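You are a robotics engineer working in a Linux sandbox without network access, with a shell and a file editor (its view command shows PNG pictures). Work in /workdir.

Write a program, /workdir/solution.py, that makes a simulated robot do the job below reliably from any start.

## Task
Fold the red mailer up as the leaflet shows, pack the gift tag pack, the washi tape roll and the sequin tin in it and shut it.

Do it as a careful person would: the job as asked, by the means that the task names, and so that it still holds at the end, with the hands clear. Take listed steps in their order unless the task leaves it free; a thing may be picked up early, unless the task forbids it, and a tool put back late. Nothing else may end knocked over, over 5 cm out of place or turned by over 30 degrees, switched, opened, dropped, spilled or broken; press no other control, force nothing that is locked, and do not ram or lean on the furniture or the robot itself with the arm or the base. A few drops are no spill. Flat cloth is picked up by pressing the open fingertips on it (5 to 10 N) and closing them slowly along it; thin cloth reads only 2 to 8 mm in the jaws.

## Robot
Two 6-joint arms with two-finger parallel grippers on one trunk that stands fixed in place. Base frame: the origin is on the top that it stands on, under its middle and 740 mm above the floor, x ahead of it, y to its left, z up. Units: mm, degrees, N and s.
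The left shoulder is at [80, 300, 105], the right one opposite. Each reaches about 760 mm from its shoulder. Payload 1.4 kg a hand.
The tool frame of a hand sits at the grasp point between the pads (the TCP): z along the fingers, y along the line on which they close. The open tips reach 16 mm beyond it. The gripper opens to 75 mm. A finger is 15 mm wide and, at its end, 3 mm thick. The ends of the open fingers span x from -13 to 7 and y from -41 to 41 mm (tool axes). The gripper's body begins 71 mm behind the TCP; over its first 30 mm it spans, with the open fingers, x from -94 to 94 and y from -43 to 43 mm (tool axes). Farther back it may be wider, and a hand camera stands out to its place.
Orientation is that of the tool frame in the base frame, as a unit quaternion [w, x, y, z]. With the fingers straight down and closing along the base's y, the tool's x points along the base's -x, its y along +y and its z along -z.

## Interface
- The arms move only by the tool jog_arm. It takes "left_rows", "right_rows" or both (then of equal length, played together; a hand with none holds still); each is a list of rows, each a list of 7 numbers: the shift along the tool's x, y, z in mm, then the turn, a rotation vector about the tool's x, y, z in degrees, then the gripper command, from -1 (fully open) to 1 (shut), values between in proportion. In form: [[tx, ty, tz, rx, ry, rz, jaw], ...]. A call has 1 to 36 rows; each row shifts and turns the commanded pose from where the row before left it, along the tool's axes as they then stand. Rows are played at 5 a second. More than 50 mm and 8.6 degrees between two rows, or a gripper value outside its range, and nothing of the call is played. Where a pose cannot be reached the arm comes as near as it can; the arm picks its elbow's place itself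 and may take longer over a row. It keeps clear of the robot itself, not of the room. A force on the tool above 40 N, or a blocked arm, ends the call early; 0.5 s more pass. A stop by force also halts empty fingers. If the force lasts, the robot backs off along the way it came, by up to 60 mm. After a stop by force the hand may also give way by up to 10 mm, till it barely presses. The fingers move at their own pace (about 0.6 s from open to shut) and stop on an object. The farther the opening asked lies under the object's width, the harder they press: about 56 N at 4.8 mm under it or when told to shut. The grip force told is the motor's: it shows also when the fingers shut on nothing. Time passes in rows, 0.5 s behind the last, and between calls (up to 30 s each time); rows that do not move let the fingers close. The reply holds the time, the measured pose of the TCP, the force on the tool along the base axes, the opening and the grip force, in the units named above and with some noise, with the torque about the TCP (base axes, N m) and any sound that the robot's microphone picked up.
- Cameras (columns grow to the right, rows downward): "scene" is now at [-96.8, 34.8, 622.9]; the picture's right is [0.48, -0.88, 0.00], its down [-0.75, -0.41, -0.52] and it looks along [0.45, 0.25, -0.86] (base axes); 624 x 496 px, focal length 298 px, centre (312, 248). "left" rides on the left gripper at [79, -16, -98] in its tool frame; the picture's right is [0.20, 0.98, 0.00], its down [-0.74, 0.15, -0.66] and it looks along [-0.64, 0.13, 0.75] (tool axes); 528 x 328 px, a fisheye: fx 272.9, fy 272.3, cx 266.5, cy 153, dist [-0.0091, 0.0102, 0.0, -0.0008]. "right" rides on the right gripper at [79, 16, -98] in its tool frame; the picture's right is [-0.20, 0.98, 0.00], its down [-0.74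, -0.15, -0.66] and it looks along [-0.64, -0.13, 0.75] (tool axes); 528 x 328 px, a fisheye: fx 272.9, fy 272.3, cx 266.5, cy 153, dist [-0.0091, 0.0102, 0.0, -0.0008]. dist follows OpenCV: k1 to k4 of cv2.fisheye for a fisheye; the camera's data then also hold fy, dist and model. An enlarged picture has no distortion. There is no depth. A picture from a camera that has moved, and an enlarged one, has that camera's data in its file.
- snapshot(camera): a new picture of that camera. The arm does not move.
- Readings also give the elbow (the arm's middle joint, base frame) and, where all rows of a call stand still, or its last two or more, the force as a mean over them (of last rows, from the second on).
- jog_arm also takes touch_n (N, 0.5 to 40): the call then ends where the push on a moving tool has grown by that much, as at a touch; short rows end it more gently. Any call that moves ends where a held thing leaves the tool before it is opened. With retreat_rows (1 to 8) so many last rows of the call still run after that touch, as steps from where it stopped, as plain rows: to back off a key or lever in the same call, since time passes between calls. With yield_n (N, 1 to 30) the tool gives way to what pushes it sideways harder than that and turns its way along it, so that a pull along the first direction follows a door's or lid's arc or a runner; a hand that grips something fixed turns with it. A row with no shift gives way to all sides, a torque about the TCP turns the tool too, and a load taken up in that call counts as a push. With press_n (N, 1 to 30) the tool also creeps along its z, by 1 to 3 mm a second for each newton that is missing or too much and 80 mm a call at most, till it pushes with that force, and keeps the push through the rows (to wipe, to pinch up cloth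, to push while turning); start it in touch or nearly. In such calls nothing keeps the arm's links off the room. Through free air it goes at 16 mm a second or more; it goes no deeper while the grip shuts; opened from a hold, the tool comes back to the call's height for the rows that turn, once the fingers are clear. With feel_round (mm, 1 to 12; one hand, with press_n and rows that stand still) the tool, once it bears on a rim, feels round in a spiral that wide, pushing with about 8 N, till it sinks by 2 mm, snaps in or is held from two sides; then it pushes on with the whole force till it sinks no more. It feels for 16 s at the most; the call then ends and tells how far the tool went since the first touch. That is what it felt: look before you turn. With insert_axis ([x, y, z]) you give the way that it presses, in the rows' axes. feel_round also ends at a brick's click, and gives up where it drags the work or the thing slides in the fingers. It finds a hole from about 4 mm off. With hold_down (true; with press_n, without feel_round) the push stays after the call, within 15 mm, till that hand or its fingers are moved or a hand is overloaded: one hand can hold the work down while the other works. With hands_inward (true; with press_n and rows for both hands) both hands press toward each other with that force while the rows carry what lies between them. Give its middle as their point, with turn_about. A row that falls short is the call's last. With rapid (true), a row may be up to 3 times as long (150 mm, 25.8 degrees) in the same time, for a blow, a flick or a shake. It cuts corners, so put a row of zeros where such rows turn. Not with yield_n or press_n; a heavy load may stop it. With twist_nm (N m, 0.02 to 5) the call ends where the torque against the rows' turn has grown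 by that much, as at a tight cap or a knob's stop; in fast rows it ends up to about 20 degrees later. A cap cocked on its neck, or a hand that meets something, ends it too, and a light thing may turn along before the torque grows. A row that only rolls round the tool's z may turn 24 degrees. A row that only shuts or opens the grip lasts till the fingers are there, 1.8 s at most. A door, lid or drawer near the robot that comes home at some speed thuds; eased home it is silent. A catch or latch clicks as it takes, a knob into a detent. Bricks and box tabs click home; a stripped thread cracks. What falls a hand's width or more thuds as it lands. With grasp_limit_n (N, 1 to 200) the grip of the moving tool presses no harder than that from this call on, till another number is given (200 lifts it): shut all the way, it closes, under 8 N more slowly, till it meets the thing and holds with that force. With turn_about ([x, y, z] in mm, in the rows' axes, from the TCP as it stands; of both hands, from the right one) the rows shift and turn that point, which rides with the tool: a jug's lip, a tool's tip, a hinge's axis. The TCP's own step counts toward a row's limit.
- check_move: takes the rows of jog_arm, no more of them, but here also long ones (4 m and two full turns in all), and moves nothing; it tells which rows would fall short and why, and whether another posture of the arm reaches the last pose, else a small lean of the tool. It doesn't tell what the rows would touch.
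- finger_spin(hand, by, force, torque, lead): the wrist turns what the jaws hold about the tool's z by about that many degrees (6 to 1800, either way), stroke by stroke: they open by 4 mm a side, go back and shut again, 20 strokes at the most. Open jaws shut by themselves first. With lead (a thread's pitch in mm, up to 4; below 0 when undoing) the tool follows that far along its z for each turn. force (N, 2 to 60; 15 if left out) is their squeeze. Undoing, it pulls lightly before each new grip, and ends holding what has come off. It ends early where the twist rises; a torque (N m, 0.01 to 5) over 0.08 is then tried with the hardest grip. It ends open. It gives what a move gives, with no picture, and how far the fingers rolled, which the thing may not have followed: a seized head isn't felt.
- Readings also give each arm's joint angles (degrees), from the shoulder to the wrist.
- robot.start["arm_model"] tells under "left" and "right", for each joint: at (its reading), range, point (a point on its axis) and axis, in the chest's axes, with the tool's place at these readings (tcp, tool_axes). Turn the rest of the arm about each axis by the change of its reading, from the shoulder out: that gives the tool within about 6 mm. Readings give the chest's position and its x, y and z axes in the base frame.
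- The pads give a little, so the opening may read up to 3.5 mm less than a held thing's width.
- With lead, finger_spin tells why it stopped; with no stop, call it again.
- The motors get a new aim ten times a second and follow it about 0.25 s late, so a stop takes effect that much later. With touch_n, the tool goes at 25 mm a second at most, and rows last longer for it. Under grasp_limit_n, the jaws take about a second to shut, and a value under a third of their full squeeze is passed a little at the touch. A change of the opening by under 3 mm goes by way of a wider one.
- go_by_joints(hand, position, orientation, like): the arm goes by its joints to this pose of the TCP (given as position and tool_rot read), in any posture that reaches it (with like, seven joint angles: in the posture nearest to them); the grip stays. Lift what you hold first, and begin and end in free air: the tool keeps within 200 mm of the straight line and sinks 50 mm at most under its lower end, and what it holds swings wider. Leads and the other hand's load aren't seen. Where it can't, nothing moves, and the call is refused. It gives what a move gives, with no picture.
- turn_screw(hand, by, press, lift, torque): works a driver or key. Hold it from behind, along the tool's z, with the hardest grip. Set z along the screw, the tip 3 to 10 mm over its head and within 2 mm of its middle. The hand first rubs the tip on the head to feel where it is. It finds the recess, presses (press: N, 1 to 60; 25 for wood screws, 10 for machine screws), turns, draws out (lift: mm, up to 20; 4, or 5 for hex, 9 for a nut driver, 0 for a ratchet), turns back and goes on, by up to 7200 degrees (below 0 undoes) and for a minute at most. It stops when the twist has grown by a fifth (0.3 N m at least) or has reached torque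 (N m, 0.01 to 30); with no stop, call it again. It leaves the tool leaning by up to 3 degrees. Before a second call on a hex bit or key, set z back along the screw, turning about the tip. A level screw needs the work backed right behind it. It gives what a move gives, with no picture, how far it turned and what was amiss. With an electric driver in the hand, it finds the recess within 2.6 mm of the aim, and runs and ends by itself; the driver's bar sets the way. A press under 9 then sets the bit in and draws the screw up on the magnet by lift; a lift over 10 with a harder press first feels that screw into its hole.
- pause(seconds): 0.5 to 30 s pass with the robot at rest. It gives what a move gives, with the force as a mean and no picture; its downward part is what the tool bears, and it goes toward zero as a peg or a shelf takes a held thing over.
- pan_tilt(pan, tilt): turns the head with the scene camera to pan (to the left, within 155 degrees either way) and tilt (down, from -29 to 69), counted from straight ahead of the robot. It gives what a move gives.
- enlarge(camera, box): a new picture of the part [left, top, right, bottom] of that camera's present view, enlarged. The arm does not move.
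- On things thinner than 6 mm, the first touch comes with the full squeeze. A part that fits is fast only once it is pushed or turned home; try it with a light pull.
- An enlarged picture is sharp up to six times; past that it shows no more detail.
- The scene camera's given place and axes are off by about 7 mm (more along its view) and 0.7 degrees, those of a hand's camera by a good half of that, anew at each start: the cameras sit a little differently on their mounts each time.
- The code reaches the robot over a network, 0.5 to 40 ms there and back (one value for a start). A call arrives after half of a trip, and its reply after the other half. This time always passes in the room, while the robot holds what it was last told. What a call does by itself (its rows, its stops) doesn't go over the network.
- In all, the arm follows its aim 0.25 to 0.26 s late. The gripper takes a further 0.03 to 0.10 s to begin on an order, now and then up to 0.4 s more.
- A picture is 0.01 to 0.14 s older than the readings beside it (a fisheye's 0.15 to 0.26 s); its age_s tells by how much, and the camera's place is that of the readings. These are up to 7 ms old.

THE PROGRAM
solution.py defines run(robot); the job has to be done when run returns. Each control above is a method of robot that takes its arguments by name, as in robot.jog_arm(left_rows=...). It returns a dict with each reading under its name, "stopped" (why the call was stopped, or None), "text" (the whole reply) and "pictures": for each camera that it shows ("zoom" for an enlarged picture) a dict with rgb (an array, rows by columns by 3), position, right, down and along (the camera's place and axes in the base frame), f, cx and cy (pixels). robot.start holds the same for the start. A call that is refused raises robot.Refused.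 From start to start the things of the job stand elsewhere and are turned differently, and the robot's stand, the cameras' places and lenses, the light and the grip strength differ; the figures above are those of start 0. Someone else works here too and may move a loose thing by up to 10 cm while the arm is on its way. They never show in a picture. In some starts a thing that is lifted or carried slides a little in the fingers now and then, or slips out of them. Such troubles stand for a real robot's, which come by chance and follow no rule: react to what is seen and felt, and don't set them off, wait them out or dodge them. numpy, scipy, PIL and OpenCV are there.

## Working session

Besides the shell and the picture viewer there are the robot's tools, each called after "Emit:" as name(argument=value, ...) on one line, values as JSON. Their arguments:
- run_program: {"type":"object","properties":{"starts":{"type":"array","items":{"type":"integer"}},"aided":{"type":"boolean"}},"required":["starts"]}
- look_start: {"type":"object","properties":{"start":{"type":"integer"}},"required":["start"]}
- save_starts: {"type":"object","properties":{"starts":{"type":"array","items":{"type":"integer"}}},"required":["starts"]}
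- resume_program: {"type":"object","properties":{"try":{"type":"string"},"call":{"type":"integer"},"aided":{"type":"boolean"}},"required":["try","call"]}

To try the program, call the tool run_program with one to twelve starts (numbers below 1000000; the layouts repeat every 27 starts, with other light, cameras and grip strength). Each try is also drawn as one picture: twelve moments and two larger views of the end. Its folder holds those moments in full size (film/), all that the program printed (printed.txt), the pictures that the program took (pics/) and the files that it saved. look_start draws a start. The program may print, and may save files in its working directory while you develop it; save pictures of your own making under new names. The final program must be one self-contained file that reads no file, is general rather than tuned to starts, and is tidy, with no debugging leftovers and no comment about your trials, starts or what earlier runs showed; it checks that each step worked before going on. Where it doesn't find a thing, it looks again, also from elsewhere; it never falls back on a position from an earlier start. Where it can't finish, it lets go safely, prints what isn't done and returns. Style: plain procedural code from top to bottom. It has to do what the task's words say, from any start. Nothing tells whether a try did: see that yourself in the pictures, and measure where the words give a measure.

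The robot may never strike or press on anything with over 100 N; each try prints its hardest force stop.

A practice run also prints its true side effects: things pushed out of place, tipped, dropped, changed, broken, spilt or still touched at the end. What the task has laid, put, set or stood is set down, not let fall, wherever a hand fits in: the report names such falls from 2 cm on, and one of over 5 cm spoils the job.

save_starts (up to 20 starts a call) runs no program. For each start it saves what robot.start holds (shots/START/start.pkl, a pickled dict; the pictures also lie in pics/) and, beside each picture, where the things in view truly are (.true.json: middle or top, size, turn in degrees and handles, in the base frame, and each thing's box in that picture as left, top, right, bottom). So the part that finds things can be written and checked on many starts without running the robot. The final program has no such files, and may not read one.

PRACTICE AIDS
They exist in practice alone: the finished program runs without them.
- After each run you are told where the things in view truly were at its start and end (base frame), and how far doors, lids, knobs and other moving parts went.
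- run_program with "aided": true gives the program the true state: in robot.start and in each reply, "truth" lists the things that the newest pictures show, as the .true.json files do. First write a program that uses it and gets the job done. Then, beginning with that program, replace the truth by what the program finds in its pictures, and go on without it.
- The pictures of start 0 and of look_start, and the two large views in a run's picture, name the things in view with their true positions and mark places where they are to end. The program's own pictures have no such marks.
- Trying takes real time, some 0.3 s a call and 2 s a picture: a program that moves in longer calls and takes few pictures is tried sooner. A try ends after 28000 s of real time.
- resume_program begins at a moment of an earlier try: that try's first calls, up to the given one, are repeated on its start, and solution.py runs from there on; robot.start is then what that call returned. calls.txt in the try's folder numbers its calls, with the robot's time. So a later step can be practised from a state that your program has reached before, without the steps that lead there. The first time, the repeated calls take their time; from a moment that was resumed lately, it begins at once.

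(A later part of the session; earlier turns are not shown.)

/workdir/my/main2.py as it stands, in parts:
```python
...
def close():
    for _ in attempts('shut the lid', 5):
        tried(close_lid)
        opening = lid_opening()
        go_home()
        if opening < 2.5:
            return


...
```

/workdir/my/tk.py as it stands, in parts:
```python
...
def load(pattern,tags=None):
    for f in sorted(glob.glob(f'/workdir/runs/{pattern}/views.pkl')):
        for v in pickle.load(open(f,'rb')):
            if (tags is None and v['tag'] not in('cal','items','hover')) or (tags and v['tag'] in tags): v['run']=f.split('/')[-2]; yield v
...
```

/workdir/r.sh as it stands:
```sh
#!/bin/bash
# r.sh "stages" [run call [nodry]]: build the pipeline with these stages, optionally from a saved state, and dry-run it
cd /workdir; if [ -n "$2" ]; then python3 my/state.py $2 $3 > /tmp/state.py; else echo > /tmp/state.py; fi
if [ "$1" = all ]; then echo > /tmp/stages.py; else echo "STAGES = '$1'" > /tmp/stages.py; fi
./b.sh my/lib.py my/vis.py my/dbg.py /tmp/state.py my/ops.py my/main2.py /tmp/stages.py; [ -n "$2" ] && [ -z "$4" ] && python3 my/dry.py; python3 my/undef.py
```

```bash
cd /workdir; cat my/vis.py; cat my/dbg.py; cat my/dry.py
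```

```text
MOUNT = {'left': (np.array([78.55, -16.3, -97.7]), rotation([-34.38, -27.93, 74.68])),
         'right': (np.array([78.55, 16.3, -97.7]), rotation([-29.52, -36.23, 96.78]))}
VIEWPOINTS = [(230, -40, 80, -50, 0, -90), (190, 10, 90, -80, 50, -120), (200, 160, 110, -90, 60, -120), (220, 150, 100, -110, 60, -110),
              (230, 210, 130, -80, 30, 30), (220, 80, 90, -20, 40, 120), (190, 40, 70, -60, 0, 110)]


def outline_table():
    polygons = [outline[:, :2].astype('f4') for *_, outline in PANELS.values()]
    rows, fences = [], np.zeros((len(polygons), 8, 3))
    for i, V in enumerate(polygons):
        for j, (a, b) in enumerate(zip(V, np.roll(V, -1, 0))):
            length = np.linalg.norm(b - a)
            n = np.array([(b - a)[1], (a - b)[0]]) / length
            n *= np.sign(n @ (a - V.mean(0)))
            fences[i, j] = *n, -n @ a
            for t in np.arange(4, length - 3, 5):
                p = a + (b - a) * t / length
                cut = all(cv2.pointPolygonTest(W, tuple(map(float, p + n)), False) < 0 for W in polygons)
                rows.append([i, *p, 1.5, *n, 0, cut])
    rows = np.array(rows)
    return rows[:, 0].astype(int), rows[:, 1:4], rows[:, 4:7], rows[:, 7] > 0, fences


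OWNER, RIM, OUTWARD, CUT, FENCES = outline_table()


def mounted(hand, P, R, error):
    return P + R @ (MOUNT[hand][0] + error[12:15]), R @ rotation(error[15:]) @ MOUNT[hand][1]


def shifted(picture, error):
    R = np.column_stack([picture[k] for k in ('right', 'down', 'along')])
    return picture['position'] + R @ error[:3], R @ rotation(error[3:])


def project(view, points, pose=None):
    t, R = pose or view['pose']
    d = (np.atleast_2d(points) - t) @ R
    if 'dist' in view:
        r = np.hypot(d[:, 0], d[:, 1]) + 1e-9
        angle = np.minimum(np.arctan2(r, d[:, 2]), 1.6)
        scale = angle * np.polyval([*view['dist'][::-1], 1], angle ** 2) / r
    else:
        scale = 1 / np.maximum(d[:, 2], 30)
    return d[:, :2] * scale[:, None] * [view['f'], view.get('fy', view['f'])] + [view['cx'], view['cy']]


def arm_cover(view, hands):
    limbs = [([0, 0, 0], [0, 0, 10], 52), ([0, 0, 0], [-110, 0, 330], 24)]
    for hand in hands:
        P, R = measured(hand)
        (base, shoulder, elbow, wrist, W, _), joint_axes = chain(hand, ik(hand, P, R)[0])[2:]
        half, upper = S['last'][hand + '_width'] / 2, unit(elbow - shoulder)
        limbs += [(base, shoulder, 52), (shoulder, elbow, 55), (elbow, elbow + 70 * upper, 66), (elbow + 45 * upper, wrist, 54),
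                  (wrist, W, 58), (W, W + 80 * R[:, 2], 48), (W, W + 70 * joint_axes[4], 45)]
        parts = [([-65, 0, -82], [-20, 0, -82], 55), ([-20, 0, -118], MOUNT[hand][0], 14), (MOUNT[hand][0], MOUNT[hand][0], 32)]
        parts += [([x, s * (half + 14), -62], [0, s * half, 10], 16) for s in (1, -1) for x in (-85, -60, -35, -5)]
        limbs += [(P + R @ a, P + R @ b, radius) for a, b, radius in parts]
    cover = np.zeros(view['rgb'].shape[:2], 'u1')
    for a, b, radius in limbs:
        points = np.linspace(a, b, 10)
        for (u, v), depth in zip(np.clip(project(view, points), -9999, 9999), np.linalg.norm(points - view['pose'][0], axis=1)):
            cv2.circle(cover, (int(u), int(v)), int(1.1 * radius * view['f'] / depth), 1, -1)
    return cover > 0


def prepare(picture, camera):
    view = dict(picture)
    rgb = view['rgb'].astype('f4')
    view['redness'] = (rgb[..., 0] - np.maximum(rgb[..., 1], rgb[..., 2])) / (rgb[..., 0] + rgb[..., 1] + 10)
    if camera in BASE:
        view['q'] = sagged(camera, ik(camera, *reading(camera))[0])
        view['pose'] = mounted(camera, *measured(camera), S['error'][camera])
        hidden = (cv2.blur(rgb[..., 0], (3, 3)) < 85) | arm_cover(view, [OTHER[camera]])
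    else:
        view['pose'] = shifted(picture, S['error']['scene'])
        hidden = arm_cover(view, BASE)
    red = cv2.blur(view['redness'], (3, 3)) > 0.27
    view['hidden'] = hidden & ~red
    view['vote'] = np.where(red, 1, np.where(hidden, 0, -1)).astype('f4')
    return view


def snap(camera):
    return prepare(S['robot'].snapshot(camera=camera)['pictures'][camera], camera)


def head(pan, tilt):
    note(S['robot'].pan_tilt(pan=float(pan), tilt=float(tilt)))
    S['scene'] = snap('scene')
    return S['scene']


def close_up(points, margin):
    H, W = S['scene']['rgb'].shape[:2]
    uv = project(S['scene'], points)
    half = min(max(np.ptp(uv[:, 0]) / 2 + margin, (np.ptp(uv[:, 1]) / 2 + margin) * W / H), W / 2 - 1) * np.array([1, H / W])
    middle = np.clip((uv.min(0) + uv.max(0)) / 2, half, [W, H] - half)
    reply = S['robot'].enlarge(camera='scene', box=[int(v) for v in (*(middle - half), *(middle + half))])
    return prepare(reply['pictures']['zoom'], 'scene')


def frames(box):
    return [np.array(part) for part in zip(*fold(box).values())]


def rim_points(box, local=RIM, owner=OWNER):
    R, t = frames(box)
    return np.einsum('nij,nj->ni', R[owner], local) + t[owner]


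def first_hit(box, eye, points):
    R, t = frames(box)
    origin = np.einsum('pj,pji->pi', eye - t, R)
    rays = (points - eye) @ R
    k = (1.5 - origin[:, None, 2]) / (rays[..., 2] + 1e-9)
    hit = origin[:, None, :] + k[..., None] * rays
    hit[..., 2] = 1
    return np.where((hit @ FENCES.transpose(0, 2, 1) <= 0).all(2) & (k > 0), k, np.inf)


def visible_rim(view, box):
    R, t = frames(box)
    eye = view['pose'][0]
    sight = eye - rim_points(box)
    distance = np.linalg.norm(sight, axis=1)
    sight = np.einsum('nj,nji->ni', sight / distance[:, None], R[OWNER])
    local = RIM + 1.5 * np.sign(sight[:, 2:]) * UP
    P, beyond, ahead = (rim_points(box, local + d) for d in (0, OUTWARD, np.cross(UP, OUTWARD)))
    uv = project(view, P)
    along = project(view, ahead) - uv
    normal = along[:, ::-1] * [1, -1] / (np.linalg.norm(along, axis=1)[:, None] + 1e-9)
    normal *= np.sign(((project(view, beyond) - uv) * normal).sum(1))[:, None]
    aside = normal @ view['pose'][1][:, :2].T
    hits = first_hit(box, eye, P)
    hits[OWNER, np.arange(len(P))] = np.inf
    in_front = (hits.min(0) - 1) * distance > -1
    clear = np.isinf(first_hit(box, eye, P + 3 * aside).min(0)) & np.isinf(first_hit(box, eye, P + 8 * aside).min(0))
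    cut_shows = CUT & ((sight * OUTWARD).sum(1) > 0.45) & (box.get('back', 0) > 45)
    framed = (uv > 4).all(1) & (uv < np.array(view['rgb'].shape[1::-1]) - 5).all(1)
    keep = in_front & framed & (clear | cut_shows) & (abs(sight[:, 2]) > 0.08)
    return local[keep], OWNER[keep], uv[keep], normal[keep]


def edge_profile(view, uv, normal, reach):
    steps = np.arange(-reach - 2, reach + 2.1, 0.5)
    along = normal[:, ::-1] * [1, -1]
    sample = lambda image, q: map_coordinates(image, [q[..., 1], q[..., 0]], order=1, cval=np.nan, output='f4')
    q = uv[:, None] + steps[:, None] * normal[:, None]
    redness = sum(sample(view['redness'], q + d * along[:, None]) for d in (-2, 0, 2)) / 3
    hidden = sample(view['hidden'].astype('f4'), q + 1.5 * normal[:, None])[:, 4:-4] != 0
    drop = np.nan_to_num(np.minimum(redness[:, 1:-7], 0.6) - redness[:, 7:-1]) * (redness[:, :-8] > 0.28)
    return steps[4:-4], np.where(hidden, 0, np.maximum(drop, 0)), hidden


def match_edges(view, box, reach):
    local, owner, uv, normal = visible_rim(view, box)
    steps, drop, hidden = edge_profile(view, uv, normal, reach)
    best = np.argmax(np.minimum(drop, 0.3) + 0.2 * drop - 0.003 * abs(steps), 1)
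    found = drop[np.arange(len(best)), best] > 0.14
    weight = drop ** 3 * (abs(steps - steps[best, None]) <= 2) + 1e-12
    offset = weight @ steps / weight.sum(1)
    return dict(local=local[found], owner=owner[found], at=(uv + offset[:, None] * normal)[found], normal=normal[found],
                offset=offset[found], expected=(~hidden[:, len(steps) // 2]).sum())


def edge_errors(view, match, box, pose=None):
    return ((project(view, rim_points(box, match['local'], match['owner']), pose) - match['at']) * match['normal']).sum(1)


def locate_blank(view):
    cell, corner = 6, np.array([-260, -760])
    X, Y = np.meshgrid(np.arange(180) * cell + corner[0], np.arange(254) * cell + corner[1])
    uv = project(view, np.stack([X, Y, 0 * X + 3], -1).reshape(-1, 3)).reshape(*X.shape, 2).astype('f4')
    votes = cv2.remap(view['vote'], uv, None, cv2.INTER_LINEAR)
    results = []
    for yaw in range(0, 360, 4):
        shape = np.zeros((109, 109), 'u1')
        for *_, outline in PANELS.values():
            cv2.fillConvexPoly(shape, np.round(16 * ((outline @ turn(UP, yaw).T)[:, :2] / cell + 54)).astype('i4'), 1, shift=4)
        pattern = 1.5 * shape - 0.5 * cv2.dilate(shape, np.ones((7, 7)))
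        _, score, _, (i, j) = cv2.minMaxLoc(cv2.matchTemplate(votes, pattern.astype('f4'), cv2.TM_CCORR))
        results.append((score / shape.sum(), corner[0] + (i + 54) * cell, corner[1] + (j + 54) * cell, yaw))
    score, x, y, yaw = max(results)
    return score, dict(x=float(x), y=float(y), yaw=float(yaw))


def fit_edges(view, box, spread, reaches):
    keys = list(spread)
    prior, scale = np.array([box.get(k, 0.) for k in keys]), np.array(list(spread.values()), float)
    for reach in reaches:
        match = match_edges(view, box, reach)

        def errors(values):
            e = edge_errors(view, match, {**box, **dict(zip(keys, values))})
            return np.r_[e / (1 + (6 * e / reach) ** 2) ** 0.3, 3 * (values - prior) / scale]

        box = {**box, **dict(zip(keys, np.clip(least_squares(errors, [box.get(k, 0.) for k in keys], ftol=1e-3).x, prior - 4 * scale, prior + 4 * scale)))}
    match = match_edges(view, box, 3)
    return box, 2 * (abs(match['offset']) < 2).sum() - match['expected']


def silhouettes(view, boxes, shrink):
    H, W = view['vote'].shape
    corners = [np.einsum('nij,kj->nki', R, PANELS[name][3]) + t[:, None] for name, (R, t) in fold(boxes).items()]
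    corners = [np.round(16 * (project(view, c.reshape(-1, 3)) + 0.5) / shrink - 8).astype('i4').reshape(len(c), -1, 2) for c in corners]
    for polygons in zip(*corners):
        mask = np.zeros((H // shrink, W // shrink), 'u1')
        for polygon in polygons:
            cv2.fillConvexPoly(mask, polygon, 1, shift=4)
        yield mask


def fit_region(view, prior, spread, count=60, rounds=24):
    keys, random = list(spread), np.random.default_rng(0)
    centre, scale = np.array([prior.get(k, 0.) for k in keys]), np.array(list(spread.values()), float)
    votes = cv2.resize(view['vote'], None, fx=0.5, fy=0.5, interpolation=cv2.INTER_AREA)
    per_square_mm = (view['f'] / 2 / np.linalg.norm(view['pose'][0] - [prior['x'], prior['y'], 40])) ** 2
    mean, covariance = np.zeros(len(keys)), 1.5 * np.eye(len(keys))
    for _ in range(rounds):
        z = np.clip(random.multivariate_normal(mean, covariance, count), -5, 5)
        masks = silhouettes(view, {**prior, **dict(zip(keys, (centre + z * scale).T))}, 2)
        score = np.array([votes[mask > 0].sum() for mask in masks]) / per_square_mm - 40 * np.log1p(z ** 2).sum(1)
        best = z[np.argsort(-score)[:count // 5]]
        mean, covariance = best.mean(0), 0.55 * covariance + 0.45 * (best - mean).T @ (best - mean) / len(best)
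    return np.sort(score)[-count // 5:].mean(), {**prior, **dict(zip(keys, centre + mean * scale))}


def best_fit(view, priors, spread):
    fits = []
    for prior in priors:
        overlap, box = fit_region(view, prior, spread)
        box, edges = fit_edges(view, box, spread, (6, 4, 3))
        fits.append((overlap + 25 * edges + 300 * (prior is priors[0]), box))
    return max(fits, key=lambda fit: fit[0])[1]


def misfit(view, box):
    mask = next(silhouettes(view, {**box, **{k: np.array([box[k]]) for k in ('x', 'y', 'yaw')}}, 1))
    inward, outward = (cv2.distanceTransform(m, cv2.DIST_L2, 3) for m in (mask, 1 - mask))
    mm = view['f'] / np.linalg.norm(view['pose'][0] - [box['x'], box['y'], 40])
    missing, extra = (view['vote'] < 0) & (inward > 3 * mm) & (inward < 14 * mm), (view['vote'] > 0) & (outward > 3 * mm) & (outward < 14 * mm)
    return sum(cv2.morphologyEx(part.astype('u1'), cv2.MORPH_OPEN, np.ones((int(4 * mm),) * 2)).sum() for part in (missing, extra)) / mm ** 2


def fit_camera(view, box):
    t, R = view['pose']
    moved = lambda x: (t + x[:3], rotation(x[3:]) @ R)
    x = np.zeros(6)
    for reach in (36, 24, 14, 8, 4, 3):
        match = match_edges({**view, 'pose': moved(x)}, box, reach)
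        errors = lambda x: np.r_[edge_errors(view, match, box, moved(x)), x[:3] / (8 if reach > 20 else 40), x[3:] / 6]
        x = least_squares(errors, x, loss='cauchy', f_scale=max(0.7, reach / 6), ftol=1e-3).x
    good = abs(edge_errors(view, match, box, moved(x))) < 1.2
    return {k: match[k][good] for k in ('local', 'owner', 'at', 'normal')} if good.sum() > max(30, 0.55 * match['expected']) else None


FINGER_ENDS = np.array([[5, -39, 15.5], [5, 39, 15.5]])


def finger_ends(hand, views):
    image = np.percentile([view['rgb'][..., 0] for view in views], 60, axis=0).astype('f4')
    ends = []
    for u, v in project(views[0], FINGER_ENDS, MOUNT[hand]).astype(int) - [35, 32]:
        patch = cv2.resize(image[v:v + 80, u:u + 70], None, fx=4, fy=4, interpolation=cv2.INTER_CUBIC)
        dark = patch < (np.percentile(patch, 5) + np.median(patch[:60])) / 2
        _, labels, stats, _ = cv2.connectedComponentsWithStats(dark.astype('u1'))
        rows, columns = np.nonzero(labels == 1 + np.argmax(stats[1:, 4]))
        ends.append([u + columns[rows < rows.min() + 10].mean() / 4 - 0.4, v + rows.min() / 4 - 0.5])
    return np.array(ends)


def solve_errors(box, scene, pictures):
    scene_match = fit_camera(scene, box)
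    matches = {hand: [(view, m) for view in views for m in [fit_camera(view, box)] if m] for hand, views in pictures.items()}
    if scene_match is None or min(map(len, matches.values())) < 4:
        return None
    ends = {hand: finger_ends(hand, views) for hand, views in pictures.items()}
    split = lambda x: ({**box, 'x': x[0], 'y': x[1], 'yaw': x[2]}, dict(scene=x[3:9], left=x[9:27], right=x[27:]))
    weighed = lambda e: e / np.sqrt(len(e) / 20)

    def errors(x):
        trial, error = split(x)
        parts = [2 * weighed(edge_errors(scene, scene_match, trial, shifted(scene, error['scene']))), error['scene'] / [7, 7, 12, 0.7, 0.7, 0.7]]
        for hand in BASE:
            e = error[hand]
            parts += [weighed(edge_errors(view, m, trial, mounted(hand, *corrected(hand, view['q'], e), e))) for view, m in matches[hand]]
            parts += [(e - USUAL_ERROR) / ERROR_SPREAD, 1.5 * (project(pictures[hand][0], FINGER_ENDS, mounted(hand, np.zeros(3), np.eye(3), e)) - ends[hand]).ravel()]
        return np.concatenate(parts)

    result = least_squares(errors, np.r_[box['x'], box['y'], box['yaw'], np.zeros(6), USUAL_ERROR, USUAL_ERROR], loss='soft_l1', f_scale=2, ftol=1e-4)
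    say('calibrated', [len(m) for m in matches.values()], round(result.cost))
    return split(result.x)


def top_face(name, yaw, cell):
    grid = np.arange(-48 // cell, 48 // cell + 1) * cell
    x, y, _ = np.moveaxis(np.dstack([*np.meshgrid(grid, grid), np.zeros((len(grid),) * 2)]) @ turn(UP, yaw), 2, 0)
    r = np.hypot(x, y)
    layers = {'gift tag pack': [((abs(x) < 39) & (abs(y) < 24), (190, 145, 95)), ((abs(x - 26) < 8) & (abs(y + 3) < 10), (155, 118, 82)),
                                ((x > -32) & (x < 13.5) & (abs(y) < 14) & (abs(y) < 22 - 1.3 * x + 0.1), (235, 230, 210)),
                                ((y > -9) & (abs(x + 14) < 3.6 - 0.32 * y), (85, 120, 70))],
              'washi tape roll': [(r < 22.5, (205, 105, 125)), (r < 16.5, (190, 165, 160)), (r < 14.5, (75, 75, 65))],
              'sequin tin': [(r < 24.5, (175, 172, 165)), (r < 21, (60, 85, 160)), (r < 10, (95, 115, 170))]}[name]
    face = np.zeros((*r.shape, 3), 'f4')
    for region, colour in layers:
        face[region] = colour
    return face, layers[0][0].astype('f4')


def tints(rgb):
    r, g, b = np.moveaxis(np.log(rgb.astype('f4') + 12), 2, 0)
    return np.dstack([(r + g + b) / 3, 1.5 * (r - g), 1.5 * (b - g)])


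def match_item(view, name, low, high, cell, yaws, top):
    X, Y = np.meshgrid(*(np.arange(a - 48, b + 49, cell) for a, b in zip(low, high)))
    uv = project(view, np.stack([X, Y, 0 * X + top], -1).reshape(-1, 3)).reshape(*X.shape, 2).astype('f4')
    image = tints(cv2.remap(view['rgb'], uv, None, cv2.INTER_LINEAR))
    channels, energy = cv2.split(image), (image ** 2).sum(2)
    results = []
    for yaw in yaws:
        face, mask = top_face(name, yaw, cell)
        face, weight = tints(face), mask / mask.sum()
        usual = np.tensordot(weight, face, 2)
        pattern = (face - usual) * weight[..., None]
        contrast = (pattern * (face - usual)).sum()
        mean = np.dstack([cv2.matchTemplate(c, weight, cv2.TM_CCORR) for c in channels])
        spread = np.maximum(cv2.matchTemplate(energy, weight, cv2.TM_CCORR) - (mean ** 2).sum(2), 0.3 * contrast)
        score = cv2.matchTemplate(image, pattern, cv2.TM_CCORR) / np.sqrt(spread * contrast) - 0.4 * ((mean - usual)[..., 1:] ** 2).sum(2)
        _, best, _, (i, j) = cv2.minMaxLoc(score)
        results.append((best, low[0] + i * cell, low[1] + j * cell, yaw))
    return max(results)


def locate_item(view, name, low, high, top=22):
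    oblong = name == 'gift tag pack'
    score, x, y, yaw = match_item(view, name, low, high, 3, range(0, 360 if oblong else 1, 12), top)
    score, x, y, yaw = match_item(view, name, (x - 6, y - 6), (x + 6, y + 6), 1, yaw + np.arange(-8, 9, 2) * oblong, top)
    return score, np.array([x, y, top - 13.]), yaw if oblong else None


def on_board(view, p):
    ring = project(view, [p + 48 * turn(UP, a)[:, 0] for a in range(0, 360, 15)])
    return (map_coordinates(tints(view['rgb'])[..., 1], ring.T[::-1]) < -0.2).mean() > 0.4


def items_around(view, p):
    found = {}
    for name in S['to pack']:
        score, at, yaw = locate_item(view, name, p[:2] - 130, p[:2] + 130)
        if score > 0.5 and not on_board(view, at):
            score, at, yaw = locate_item(view, name, at[:2] - 21, at[:2] + 21, 16)
        say('HOVER', name, '%.2f' % score, at, yaw, true_item(name))
        if score > 0.5:
            found[name] = at, yaw
    return found
import copy, pickle
np.set_printoptions(precision=1, suppress=True, linewidth=200)
STATE=None; DRY=False
KNOWN = {}; LOG = []; VIEWS = []; LINES = []
NAMES = {'front wall': 'front', 'back wall': 'back', 'lid': 'lid', 'tuck flap': 'tuck'}
for _s, _n in ((1, 'right '), (-1, 'left ')):
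    for _a, _b in (('front ear', 'front ear'), ('back ear', 'back ear'), ('lid wing', 'wing'), ('outer wall', 'outer'), ('wall top', 'top'), ('inner wall', 'inner')):
        NAMES[_n + _a] = (_b, _s)
def learn(r):
    for t in r.get('truth') or []: KNOWN[t['name']] = t
def mine(p):
    a, b, d = S.get('gauge', (np.zeros(3), np.zeros(3), 0))
    return b + turn(UP, d) @ (np.array(p, float) - a)
def set_gauge(box):
    if 'red mailer' not in KNOWN: return
    m = KNOWN['red mailer']
    S['gauge'] = np.r_[m['centre'][:2], 0], np.array([box['x'], box['y'], 0]), ((box['yaw'] - m['yaw'] + 180) % 360 - 180) * 0.6
def tb():
    if 'red mailer' not in KNOWN: return S['box']
    m = KNOWN['red mailer']; c = mine(m['centre'])
    box = dict(x=c[0], y=c[1], yaw=(m['yaw'] + S.get('gauge', [0] * 3)[2] + 30) % 360 - 30)
    for n, k in NAMES.items():
        if 'red mailer ' + n in KNOWN: box[k] = KNOWN['red mailer ' + n]['now'] * (1 if isinstance(k, str) else 1)
    return box
def short(k): return k[0].upper() if isinstance(k, str) else ''.join(w[0] for w in k[0].split()) + '+-'[k[1] < 0]
def show(b): return f"({b['x']:.0f},{b['y']:.0f},{b['yaw']:.0f}) " + ' '.join(f'{short(k)}{v:.0f}' for k, v in b.items() if k in PANELS and abs(v) > 2.5 and (isinstance(k, str) or k[0] == 'wing' or not 65 < b.get(('inner', k[1]), 0)))
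def ts():
    m = KNOWN.get('red mailer')
    return show(tb()) + (f" tilt{m['tilt']:.0f}" if m and m['tilt'] > 1 else '')
def say(*a): LINES.append(' '.join(map(str, a)))
def state(): return copy.deepcopy({k: v for k, v in S.items() if k not in ('robot', 'last', 'scene', 'strict')})
def mark(tag):
    if LOG and tag: LOG[-1].setdefault('tags', []).append(tag); LOG[-1]['S'] = state(); LOG[-1]['known'] = dict(KNOWN)
def st(hand, tag='', tip=TIP):
    b = tb(); B = turn(UP, b['yaw'])
    i = lambda v: ','.join('%.0f' % a for a in v)
    mark(tag)
    say(tag, hand[0], i(B.T @ (tip_of(hand, tip) - [b['x'], b['y'], 0])), 'F', i(B.T @ force(hand)), 'w%.0f' % S['last'][hand + '_width'], ts())
class Spy:
    def __init__(s, robot): s.robot = robot; s.start = robot.start; s.Refused = robot.Refused
    def __getattr__(s, name):
        def call(**k):
            r = getattr(s.robot, name)(**k); learn(r)
            if 'left_position' in r: LOG.append(dict(clock=r.get('clock', 0), known=dict(KNOWN), r={k: v for k, v in r.items() if k not in ('pictures', 'text', 'truth')}))
            if r.get('stopped') or [k for k in r if 'reach' in k]: say('STOP', r.get('stopped'), [r[k] for k in r if 'reach' in k])
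            if r.get('heard'): say('HEARD', r['heard'])
            return r
        return call
def keep(tag, camera, view, **more):
    if not DRY: VIEWS.append(dict(tag=tag, camera=camera, picture={k: v for k, v in view.items() if k not in ('redness', 'hidden', 'vote', 'pose', 'q')}, last={k: v for k, v in S['last'].items() if k not in ('pictures', 'text', 'truth')},
                 error=dict(S['error']), truth=tb() if KNOWN else None, tilt=KNOWN.get('red mailer', {}).get('tilt'), items={n: (mine(k['centre']), k.get('yaw')) for n, k in KNOWN.items() if 'mailer' not in n}, **more))
def dump():
    pickle.dump(LOG, open('log.pkl', 'wb')); pickle.dump(VIEWS, open('views.pkl', 'wb')); open('lines.txt', 'w').write('\n'.join(LINES) + '\n')
def expect(*a, **k): pass
def true_item(n): return (mine(KNOWN[n]['centre']), KNOWN[n].get('yaw'), KNOWN[n].get('tilt')) if n in KNOWN else ''
def item_log(n):
    if n in KNOWN: say('ITEM', n, turn(UP, -tb()['yaw']) @ (mine(KNOWN[n]['centre']) - inside(tb(), 0, 0, 0)), KNOWN[n].get('tilt'))
def looked(view, box, bad, wide, camera='scene'):
    import sys
    tag = sys._getframe(2).f_code.co_name
    keep(tag, camera, view, est=dict(box)); tag += '*' * (camera != 'scene'); mark('L:' + tag); t = tb()
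    err = {k: (box.get(k, 0) - t.get(k, 0) + 180) % 360 - 180 for k in {*box, *t}}
    say('LOOK', tag, show(box), 'mis%.0f' % bad, 'WIDE' * wide, '| err', *['%s%+.0f' % (k if k in ('x', 'y', 'yaw') else short(k), e) for k, e in err.items() if abs(e) > (2.5 if k in ('x', 'y', 'yaw') else 5 if isinstance(k, str) else 12)])
_begin = begin
def begin(robot):
    global STATE
    if not DRY and robot.start['clock'] < 1: STATE = None
    _begin(Spy(robot))
    if STATE: S.update(STATE[0]); KNOWN.update(STATE[1])
    learn(robot.start)
    if STATE: S['scene'] = snap('scene'); S.setdefault('seen', {}); S.setdefault('to pack', list(ITEMS))
    if STATE and 'seen' not in STATE[0]: S['box'] = tb(); S['turner'] = S.get('W')
def VARIANT(): return int(abs(S['robot'].start['left_position'][2]) * 10) % 4
import sys,pickle,json;sys.path.insert(0,'/workdir/my');sys.path.insert(0,'/workdir')
import geo,numpy as np
import solution as M
from scipy.spatial.transform import Rotation as Rot
if M.STATE: M.KNOWN.update(M.STATE[1])
box=eval(sys.argv[1]) if len(sys.argv)>1 else M.tb()
raw=M.pose_at; seen=set()
def warn(k,msg):
    if k not in seen: seen.add(k); print('!!',msg)
def where():
    f=sys._getframe(); out=[]
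    while f:
        n=f.f_code.co_name
        if f.f_code.co_filename.endswith('solution.py') and n not in('run','job','play','move','call','<listcomp>','<lambda>','<genexpr>'): out.append(f'{n}:{f.f_lineno}')
        f=f.f_back
    return '<'.join(out[:3])
def pose_at(hand,p,R,F=None,tip=M.TIP):
    if F is not None:
        q,sl=M.ik(hand,*raw(hand,p,R,F,tip))
        if sl<1: warn(('L',where(),hand),f'line {where()} loaded {hand} q={np.round(q)} slack {sl:.0f}')
    return raw(hand,p,R,None,tip)
M.pose_at=pose_at
class Mock:
    Refused=RuntimeError
    def __init__(s):
        s.pose={h:(np.array([397.,sg*295,115]),np.diag([-1.,1,-1])) for h,sg in(('left',1),('right',-1))}; s.gap={h:75 for h in s.pose}; s.rows=0; s.calls=0
        if M.STATE: s.pose=dict(M.STATE[0]['cmd']); s.gap={h:37.5*(1-j) for h,j in M.STATE[0]['jaw'].items()}
        for k in [k for k in (M.STATE[0] if M.STATE else []) if k[0]=='held' and M.STATE[0][k]]: s.pose[k[1]]=M.STATE[0]['cmd'][k[1]]=raw(k[1],*M.STATE[0][k])
        s.start=s.reply()
    def reply(s):
        r={'stopped':None,'text':'','pictures':{k:dict(rgb=np.zeros((496,624,3),'u1'),position=np.array([-97,0,620.]),right=np.array([0,-1.,0]),down=np.array([-.86,0,-.5]),along=np.array([.5,0,-.86]),f=298,cx=312,cy=248) for k in('scene','zoom','left','right')}}
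        for h,(P,R) in s.pose.items():
            x,y,z,w=Rot.from_matrix(R).as_quat()
            r.update({h+'_position':P,h+'_tool_rot':[w,x,y,z],h+'_ft_force':[0,0,0.],h+'_wrist_torque':[0,0,0.],h+'_width':s.gap[h],h+'_finger_force':0})
        r['truth']=[dict(name='red mailer',centre=[box['x'],box['y'],2],yaw=box['yaw'],tilt=0)]+[dict(name='red mailer '+n,now=box.get(k,0)) for n,k in M.NAMES.items()]
        return r
    def jog_arm(s,**k):
        rows={h:k[h+'_rows'] for h in s.pose if h+'_rows' in k}; s.calls+=1
        for i in range(len(list(rows.values())[0])):
            s.rows+=1
            for h in rows:
                r=rows[h][i]; P,R=s.pose[h]; s.pose[h]=P+R@r[:3],R@Rot.from_rotvec(r[3:6],degrees=True).as_matrix(); s.gap[h]=37.5*(1-r[6])
                if np.linalg.norm(r[:3])>50 or np.linalg.norm(r[3:6])>8.6: warn(('row',where()),f'line {where()} row too long')
                P,R=s.pose[h]
                for n,V in geo.hand_solids(h,s.gap[h]).items():
                    z=(P+V@R.T)[:,2].min()
                    if z<(5 if not n.startswith('fing') else -8): warn((n,where(),h),f'line {where()} {h} {n} z={z:.0f}')
            f=sys._getframe(); names=[]
            while f: names.append(f.f_code.co_name); f=f.f_back
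            if {'swing','go_home','withdraw'}&set(names):
                pl=geo.fold(box)
                for h in rows:
                    P,R=s.pose[h]; pts=P+np.vstack([geo.fill(V,4) for V in geo.hand_solids(h,s.gap[h]).values()])@R.T
                    d,n=min((geo.poly_dist(pts,n,pl).min(),str(n)) for n in geo.PANELS)
                    if d<12: warn(('sw',s.calls,h,n),f'{names[2:6]} {h} sweeps {n} {d:.0f} row {i}')
            for h in rows:
                c=M.clearance(h,*s.pose[h])
                if c<18: warn(('c',where(),h),f'line {where()} {h} clearance {c:.0f}')
            n,d=geo.selfclear(s.pose)
            if d<8: warn((n,where()),f'line {where()} self {n} {d}')
        return s.reply()
    def __getattr__(s,n): return lambda **k:s.reply()
rob=Mock()
def expect(show=False,tag='',**k):
    for n,v in k.items(): box[eval(n.replace('_p',"',1)").replace('_m',"',-1)").replace('fe',"('front ear").replace('be',"('back ear").replace('outer',"('outer").replace('inner',"('inner").replace('top',"('top").replace('wing',"('wing")) if n[-2:] in('_p','_m') else n]=v
    M.learn(M.note(rob.reply()))
    if __import__('os').environ.get('V'): geo.report(rob.pose,rob.gap,box,tag=tag)
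    if show: IMS.append(geo.draw(rob.pose,rob.gap,box))
IMS=[]; M.DRY=True
M.snap=lambda c:None; M.look=lambda *a,**k:M.S.update(box=M.tb()) or M.S['box']; M.keep=lambda *a,**k:None; M.say=lambda *a:a[0] in('UNREACH','SETBACK') and print(*a); M.mine=lambda p:np.array(p,float); M.true_pose=M.motor_pose=lambda h,P,R:(P,R)
if M.STATE: M.STATE[0].pop('gauge',0)
M.on_board=lambda *a:True; M.best_fit=lambda *a:M.tb(); M.looked=lambda *a:None; M.locate_item=lambda v,n,*a:(1,np.r_[M.KNOWN[n]['centre'][:2],9.],M.KNOWN[n]['yaw'] if 'pack' in n else None); M.expect=expect; M.st=lambda *a,**k:None; M.dump=lambda:None
M.run(rob); print('calls',rob.calls,'rows',rob.rows)
if IMS: geo.show(IMS)
```

```bash
cd /workdir; sed -i 's/if opening < 2.5:/if opening < 5:/' my/main2.py; time ./r.sh "side1 side2 packing wings close" 079_start27 255; for s in 7 8 12; do python3 - <<E
import json
t=json.load(open('shots/$s/pics/000_scene.true.json')) if __import__('os').path.exists('shots/$s/pics/000_scene.true.json') else None
print($s,[(x['name'],x.get('centre') or x.get('top'),x.get('size'),x.get('yaw')) for x in (t if isinstance(t,list) else t.get('things',t)) if 'red mailer ' not in x['name']])
E
done; cat my/top.py my/tk.py
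```

```text
!! line roll_side:1039<build_side:1698<tried:1516 self l.body-r.body 2
!! line roll_side:1049<build_side:1698<tried:1516 self l.body-r.body 4
!! line comb_side:1075<build_side:1699<tried:1516 self l.body-r.body 7
!! ['play', 'swing', 'reach', 'hold_wall'] right sweeps ('top', 1) 11 row 18
!! ['play', 'swing', 'reach', 'hold_wall'] right sweeps ('front ear', 1) 12 row 19
done
calls 200 rows 1241
7 [('red mailer', [127.0, 131.0, 2.0], [196.0, 123.0, 3.0], -86.0), ('gift tag pack', [245.0, -294.0, 14.0], [80.0, 50.0, 16.0], 92.0), ('washi tape roll', [335.0, -295.0, 14.0], [46.0, 45.0, 16.0], 89.0), ('sequin tin', [425.0, -296.0, 14.0], [50.0, 50.0, 16.0], 89.0), ('small kit board', [335.0, -295.0, 3.0], [120.0, 280.0, 6.0], 89.0), ('mailer leaflet', [573.0, 134.0, 133.0], [420.0, 193.0, 265.0], -99.0)]
8 [('red mailer', [148.0, 90.0, 2.0], [196.0, 123.0, 3.0], -77.0), ('gift tag pack', [390.0, -248.0, 14.0], [80.0, 50.0, 16.0], -66.0), ('washi tape roll', [306.0, -280.0, 14.0], [46.0, 45.0, 16.0], -69.0), ('sequin tin', [222.0, -312.0, 14.0], [50.0, 50.0, 16.0], -69.0), ('small kit board', [306.0, -280.0, 3.0], [120.0, 280.0, 6.0], -69.0), ('mailer leaflet', [568.0, 105.0, 133.0], [420.0, 193.0, 265.0], -105.0)]
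12 [('red mailer', [140.0, -163.0, 2.0], [196.0, 123.0, 3.0], -30.0), ('gift tag pack', [418.0, -184.0, 14.0], [80.0, 50.0, 16.0], 35.0), ('washi tape roll', [465.0, -260.0, 14.0], [46.0, 45.0, 16.0], 32.0), ('sequin tin', [513.0, -337.0, 14.0], [50.0, 50.0, 16.0], 32.0), ('small kit board', [465.0, -260.0, 3.0], [120.0, 280.0, 6.0], 32.0), ('mailer leaflet', [490.0, 124.0, 133.0], [420.0, 193.0, 265.0], -48.0)]
import sys;sys.path.insert(0,'/workdir/my')
from rect import *
ims=[]
for s in range(27):
    c=load(f'/workdir/shots/{s}/pics/000_scene.png')
    k=0.22
    Y,X=np.meshgrid(np.arange(750,-450,-1/k),np.arange(700,-200,-1/k))
    u,v=proj(c,np.stack([X,Y,0*X],-1))
    im=cv2.remap(c['rgb'],u.astype('f4'),v.astype('f4'),cv2.INTER_LINEAR)
    for x in (300,400,500): cv2.line(im,(0,int((700-x)*k)),(999,int((700-x)*k)),(0,0,255) if x==400 else (0,255,255),1)
    cv2.line(im,(int(750*k),0),(int(750*k),999),(0,255,255),1)
    cv2.putText(im,str(s),(3,14),0,.5,(255,0,255),2)
    ims.append(im)
ims+= [0*ims[0]]*3
Image.fromarray(np.vstack([np.hstack(ims[i:i+6]) for i in range(0,30,6)])).save('/workdir/my/o.png')
import sys,pickle,glob,time
exec(open('/workdir/my/tv.py').read())
def say(*a): pass
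def load(pattern,tags=None):
    for f in sorted(glob.glob(f'/workdir/runs/{pattern}/views.pkl')):
        for v in pickle.load(open(f,'rb')):
            if (tags is None and v['tag'] not in('cal','items','hover')) or (tags and v['tag'] in tags): v['run']=f.split('/')[-2]; yield v
def view_of(v):
    S.update(last=v['last'],error=v['error']); return prepare(v['picture'],v['camera'])
real	0m12.132s
user	0m12.596s
sys	0m0.172s
```

```bash
cd /workdir; ./r.sh all; cat my/tv.py; cat b.sh; cat my/geo.py | head -60; python3 - <<'E'
from PIL import Image
ims=[Image.open(f'/workdir/shots/{s}/pics/000_scene.png').convert('RGB') for s in (7,8,12,5)]
W,H=ims[0].size
o=Image.new('RGB',(2*W,2*H))
for i,m in enumerate(ims): o.paste(m,((i%2)*W,(i//2)*H))
o.save('/workdir/my/o.png')
E
```

```text
import sys,json,glob,time
exec(open('/workdir/my/lib.py').read()); exec(open('/workdir/my/vis.py').read())
from PIL import Image
class Rb: pass
def overlay(view,box,k=1):
    im=view['rgb'].copy(); im[view['hidden']]=im[view['hidden']]//2+np.array([0,0,100],'u1')
    im=cv2.resize(im,None,fx=k,fy=k)
    _,_,uv,_=visible_rim(view,box)
    for p in uv: cv2.circle(im,tuple(int((v+.5)*k*4) for v in p),4,(0,255,0),-1,shift=2)
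    return im
def sheet(ims,cols,size=(624,496)):
    ims=[cv2.resize(i,size,interpolation=cv2.INTER_AREA) for i in ims]
    while len(ims)%cols: ims.append(0*ims[0])
    Image.fromarray(np.vstack([np.hstack(ims[i:i+cols]) for i in range(0,len(ims),cols)])).save('/workdir/my/o.png')
#!/bin/bash
cd /workdir; cat "$@" > solution.py; python3 -c "import solution"
import sys;sys.path.insert(0,'/workdir/my')
from lib import *
from PIL import Image
def hand_solids(hand,gap):
    out={}
    for s in (1,-1):
        g=gap/2
        out['fing%+d'%s]=np.array([(x,s*(g+t*k),z) for x,z,t in [(5,15,2.5),(-7,15,2.5),(5,-15,7),(-37,-15,7),(5,-70,24),(-95,-70,24),(-95,-57,20)] for k in (0,1)],float)
    bx=lambda a,b:np.array([(x,y,z) for x in (a[0],b[0]) for y in (a[1],b[1]) for z in (a[2],b[2])],float)
    out['rack']=bx((-95,-gap/2-32,-85),(5,gap/2+32,-68))
    out['body']=bx((-95,-47,-100),(5,47,-72))
    t=np.linspace(0,2*np.pi,9)[:-1]
    out['motor']=np.array([(-44+31*np.cos(a),31*np.sin(a),z) for a in t for z in (-100,-195)])
    cy=-16 if hand=='left' else 16
    out['cam']=np.array([(79+a,cy+b,-98+c) for a,c in [(17,0),(-17,0),(0,17),(0,-17)] for b in (-13,13)],float)
    out['stalk']=np.array([(x,y+b,z+c) for x,y,z in [(-15,0,-118),(70,cy,-100)] for b in (-5,5) for c in (-5,5)],float)
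    return out
def fill(V,n=5):
    t=np.linspace(0,1,n+1)[1:-1,None,None]
    i,j=np.triu_indices(len(V),1)
    return np.vstack([V,(V[i]*(1-t)+V[j]*t).reshape(-1,3)])
def links(hand,P,R):
    az,sh,el,wr,side,roll=np.radians(ik(hand,P,R)[0])
    r=np.array([np.cos(az),np.sin(az),0]); along=lambda a:r*np.sin(a)+UP*np.cos(a)
    s=BASE[hand]+20*r+105*UP; e=s+264*along(sh); j=e+252.2*along(sh+el-np.radians(13.76)); w=j+74*along(sh+el+wr)
    x0=along(sh+el+wr+np.pi/2)
    cam=P+R@[79,-16 if hand=='left' else 16,-98]
    return dict(base=(BASE[hand],BASE[hand]+105*UP,45),upper=(s,e,35),fore=(e,j,35),wrist=(j,w,35),m5=(w,w-55*x0,30),motor=(w,w+80*R[:,2],32),body=(P+R@[-75,0,-72],P+R@[-15,0,-72],45),fing=(P+R@[-30,0,-50],P+R@[0,0,10],20),cam=(cam,cam,18),stalk=(P+R@[-20,0,-118],cam,6))
def segd(a,b):
    t=np.linspace(0,1,12)[:,None]; A=a[0]+(a[1]-a[0])*t; d=b[1]-b[0]
    s=np.clip((A-b[0])@d/max(d@d,1e-9),0,1)[:,None]
    return np.linalg.norm(A-b[0]-s*d,axis=1).min()-a[2]-b[2]
POLE=(np.array([-10,0,0.]),np.array([-70,0,600.]),25)
def poly_dist(pts,name,placed):
    R,t=placed[name]; L=(pts-t)@R; V=PANELS[name][3][:,:2]
    e=np.roll(V,-1,0)-V; d=L[:,None,:2]-V
    s=np.clip((d*e).sum(2)/(e*e).sum(1),0,1); dist=np.linalg.norm(d-s[...,None]*e,axis=2).min(1)
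    cr=e[:,0]*d[...,1]-e[:,1]*d[...,0]; ins=(cr>=0).all(1)|(cr<=0).all(1)
    return np.hypot(np.where(ins,0,dist),L[:,2]-1.5)-1.5
def selfclear(poses):
    L={h:links(h,*poses[h]) for h in poses}; c={}
    for h in L:
        for a in ['body','fing','cam','motor','stalk']:
            for b in ['base','upper']: c[h[0]+'.'+a+'-'+b]=segd(L[h][a],L[h][b])
        for a in L[h]: c[h[0]+'.'+a+'-pole']=segd(L[h][a],POLE)
    if len(L)==2:
        for a in L['left']:
            for b in L['right']: c['l.'+a+'-r.'+b]=segd(L['left'][a],L['right'][b])
    k=min(c,key=c.get); return k,round(c[k])
def report(poses,gaps,box=None,lim=12,tag=''):
    out=[tag]
    for h,(P,R) in poses.items():
        q,sl=ik(h,P,R); out.append(f'{h[0]} q={np.round(q).astype(int)} sl={sl:.0f}')
        pts={k:P+fill(V,8)@R.T for k,V in hand_solids(h,gaps[h]).items()}
        for k,(a,b,r) in links(h,P,R).items():
            if k in('fore','wrist','m5'): pts[k]=(np.linspace(a,b,12)[:,None]+r*np.vstack([np.eye(3),-np.eye(3)])).reshape(-1,3)
        near=[f'{k}/table {p[:,2].min():.0f}' for k,p in pts.items() if p[:,2].min()<lim and not k.startswith('fing')]
        if box:
            pl=fold(box)
            for k,p in pts.items():
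```

View /workdir/my/o.png

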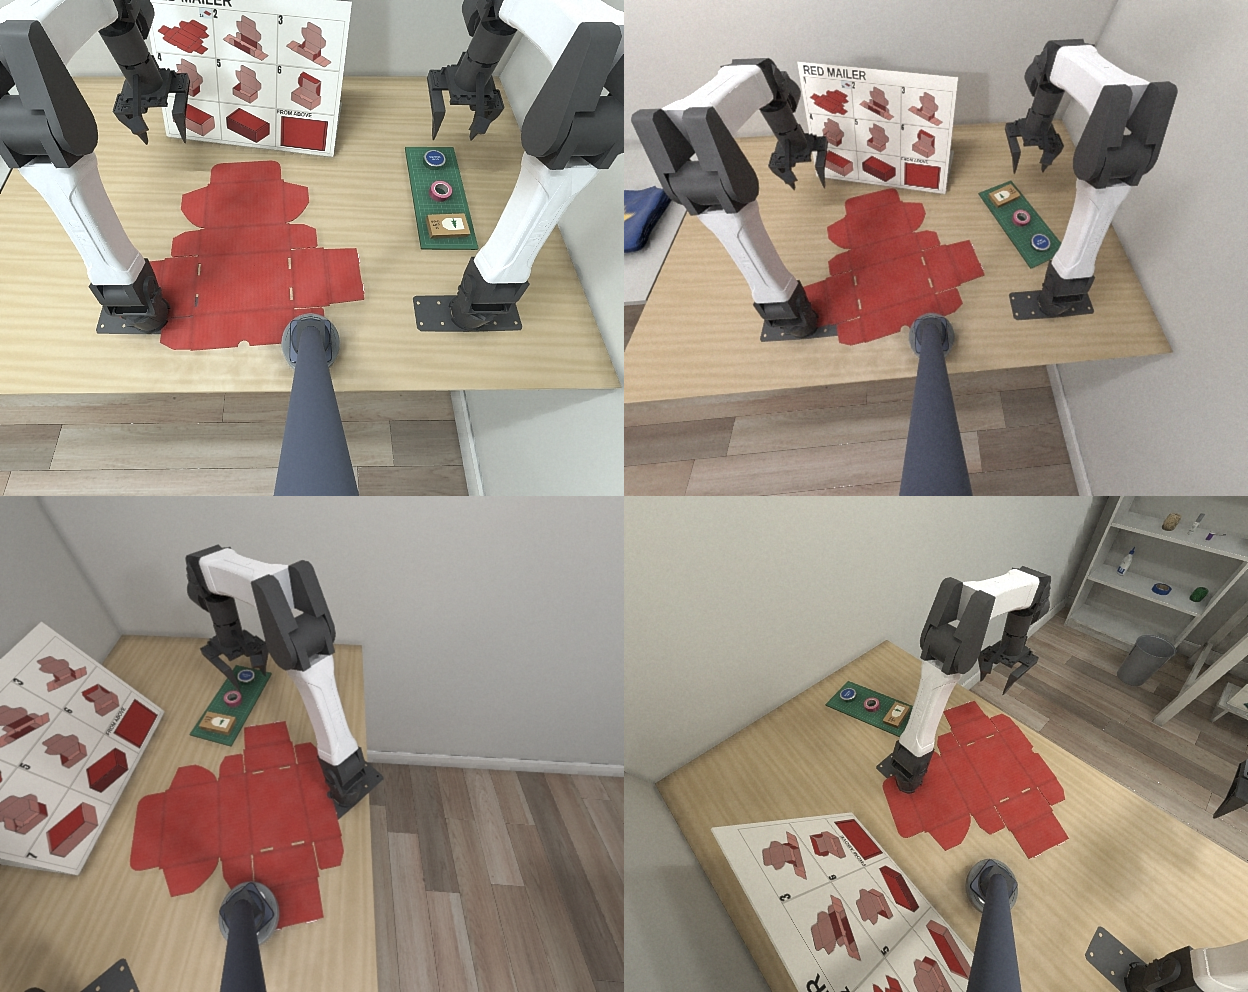

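```bash
cd /workdir; nproc; python3 - <<'E'
import pickle
for s in range(27):
    r=pickle.load(open(f'shots/{s}/start.pkl','rb'))
    if s in (7,8,12) or abs(r['left_position'][0]-397)>15 or abs(r['right_position'][0]-397)>15: print(s,r['left_position'],r['left_tool_rot'],r['right_position'],r['head pan, tilt'])
E
ls runs | grep -E "start(7|8|12|34|35|39)$" | tail; python3 - <<'E'
from PIL import Image
ims=[Image.open(f'/workdir/shots/{s}/pics/000_{c}.png').convert('RGB') for s in (7,8,12) for c in ('left','right')]
W,H=ims[0].size
o=Image.new('RGB',(2*W,3*H))
for i,m in enumerate(ims): o.paste(m,((i%2)*W,(i//2)*H))
o.save('/workdir/my/o.png')
E
```

```text
2
7 [393.8, 295.4, 121.9] [-0.016, -0.001, 1.0, -0.004] [398.5, -295.6, 126.2] [-0.8, 64.3]
8 [396.5, 295.5, 112.6] [-0.009, -0.002, 1.0, -0.004] [396.6, -295.9, 119.3] [-4.9, 62.2]
12 [306.3, 295.6, 178.6] [0.246, 0.001, 0.969, -0.005] [397.1, -295.0, 118.9] [-41.8, 55.5]
22 [160.6, 542.3, 126.3] [-0.002, -0.003, 1.0, 0.007] [397.0, -294.8, 124.1] [36.9, 55.2]
23 [161.6, 541.8, 119.9] [0.001, -0.002, 1.0, 0.005] [397.5, -295.4, 126.4] [30.3, 59.9]
004_start8
011_start12
```

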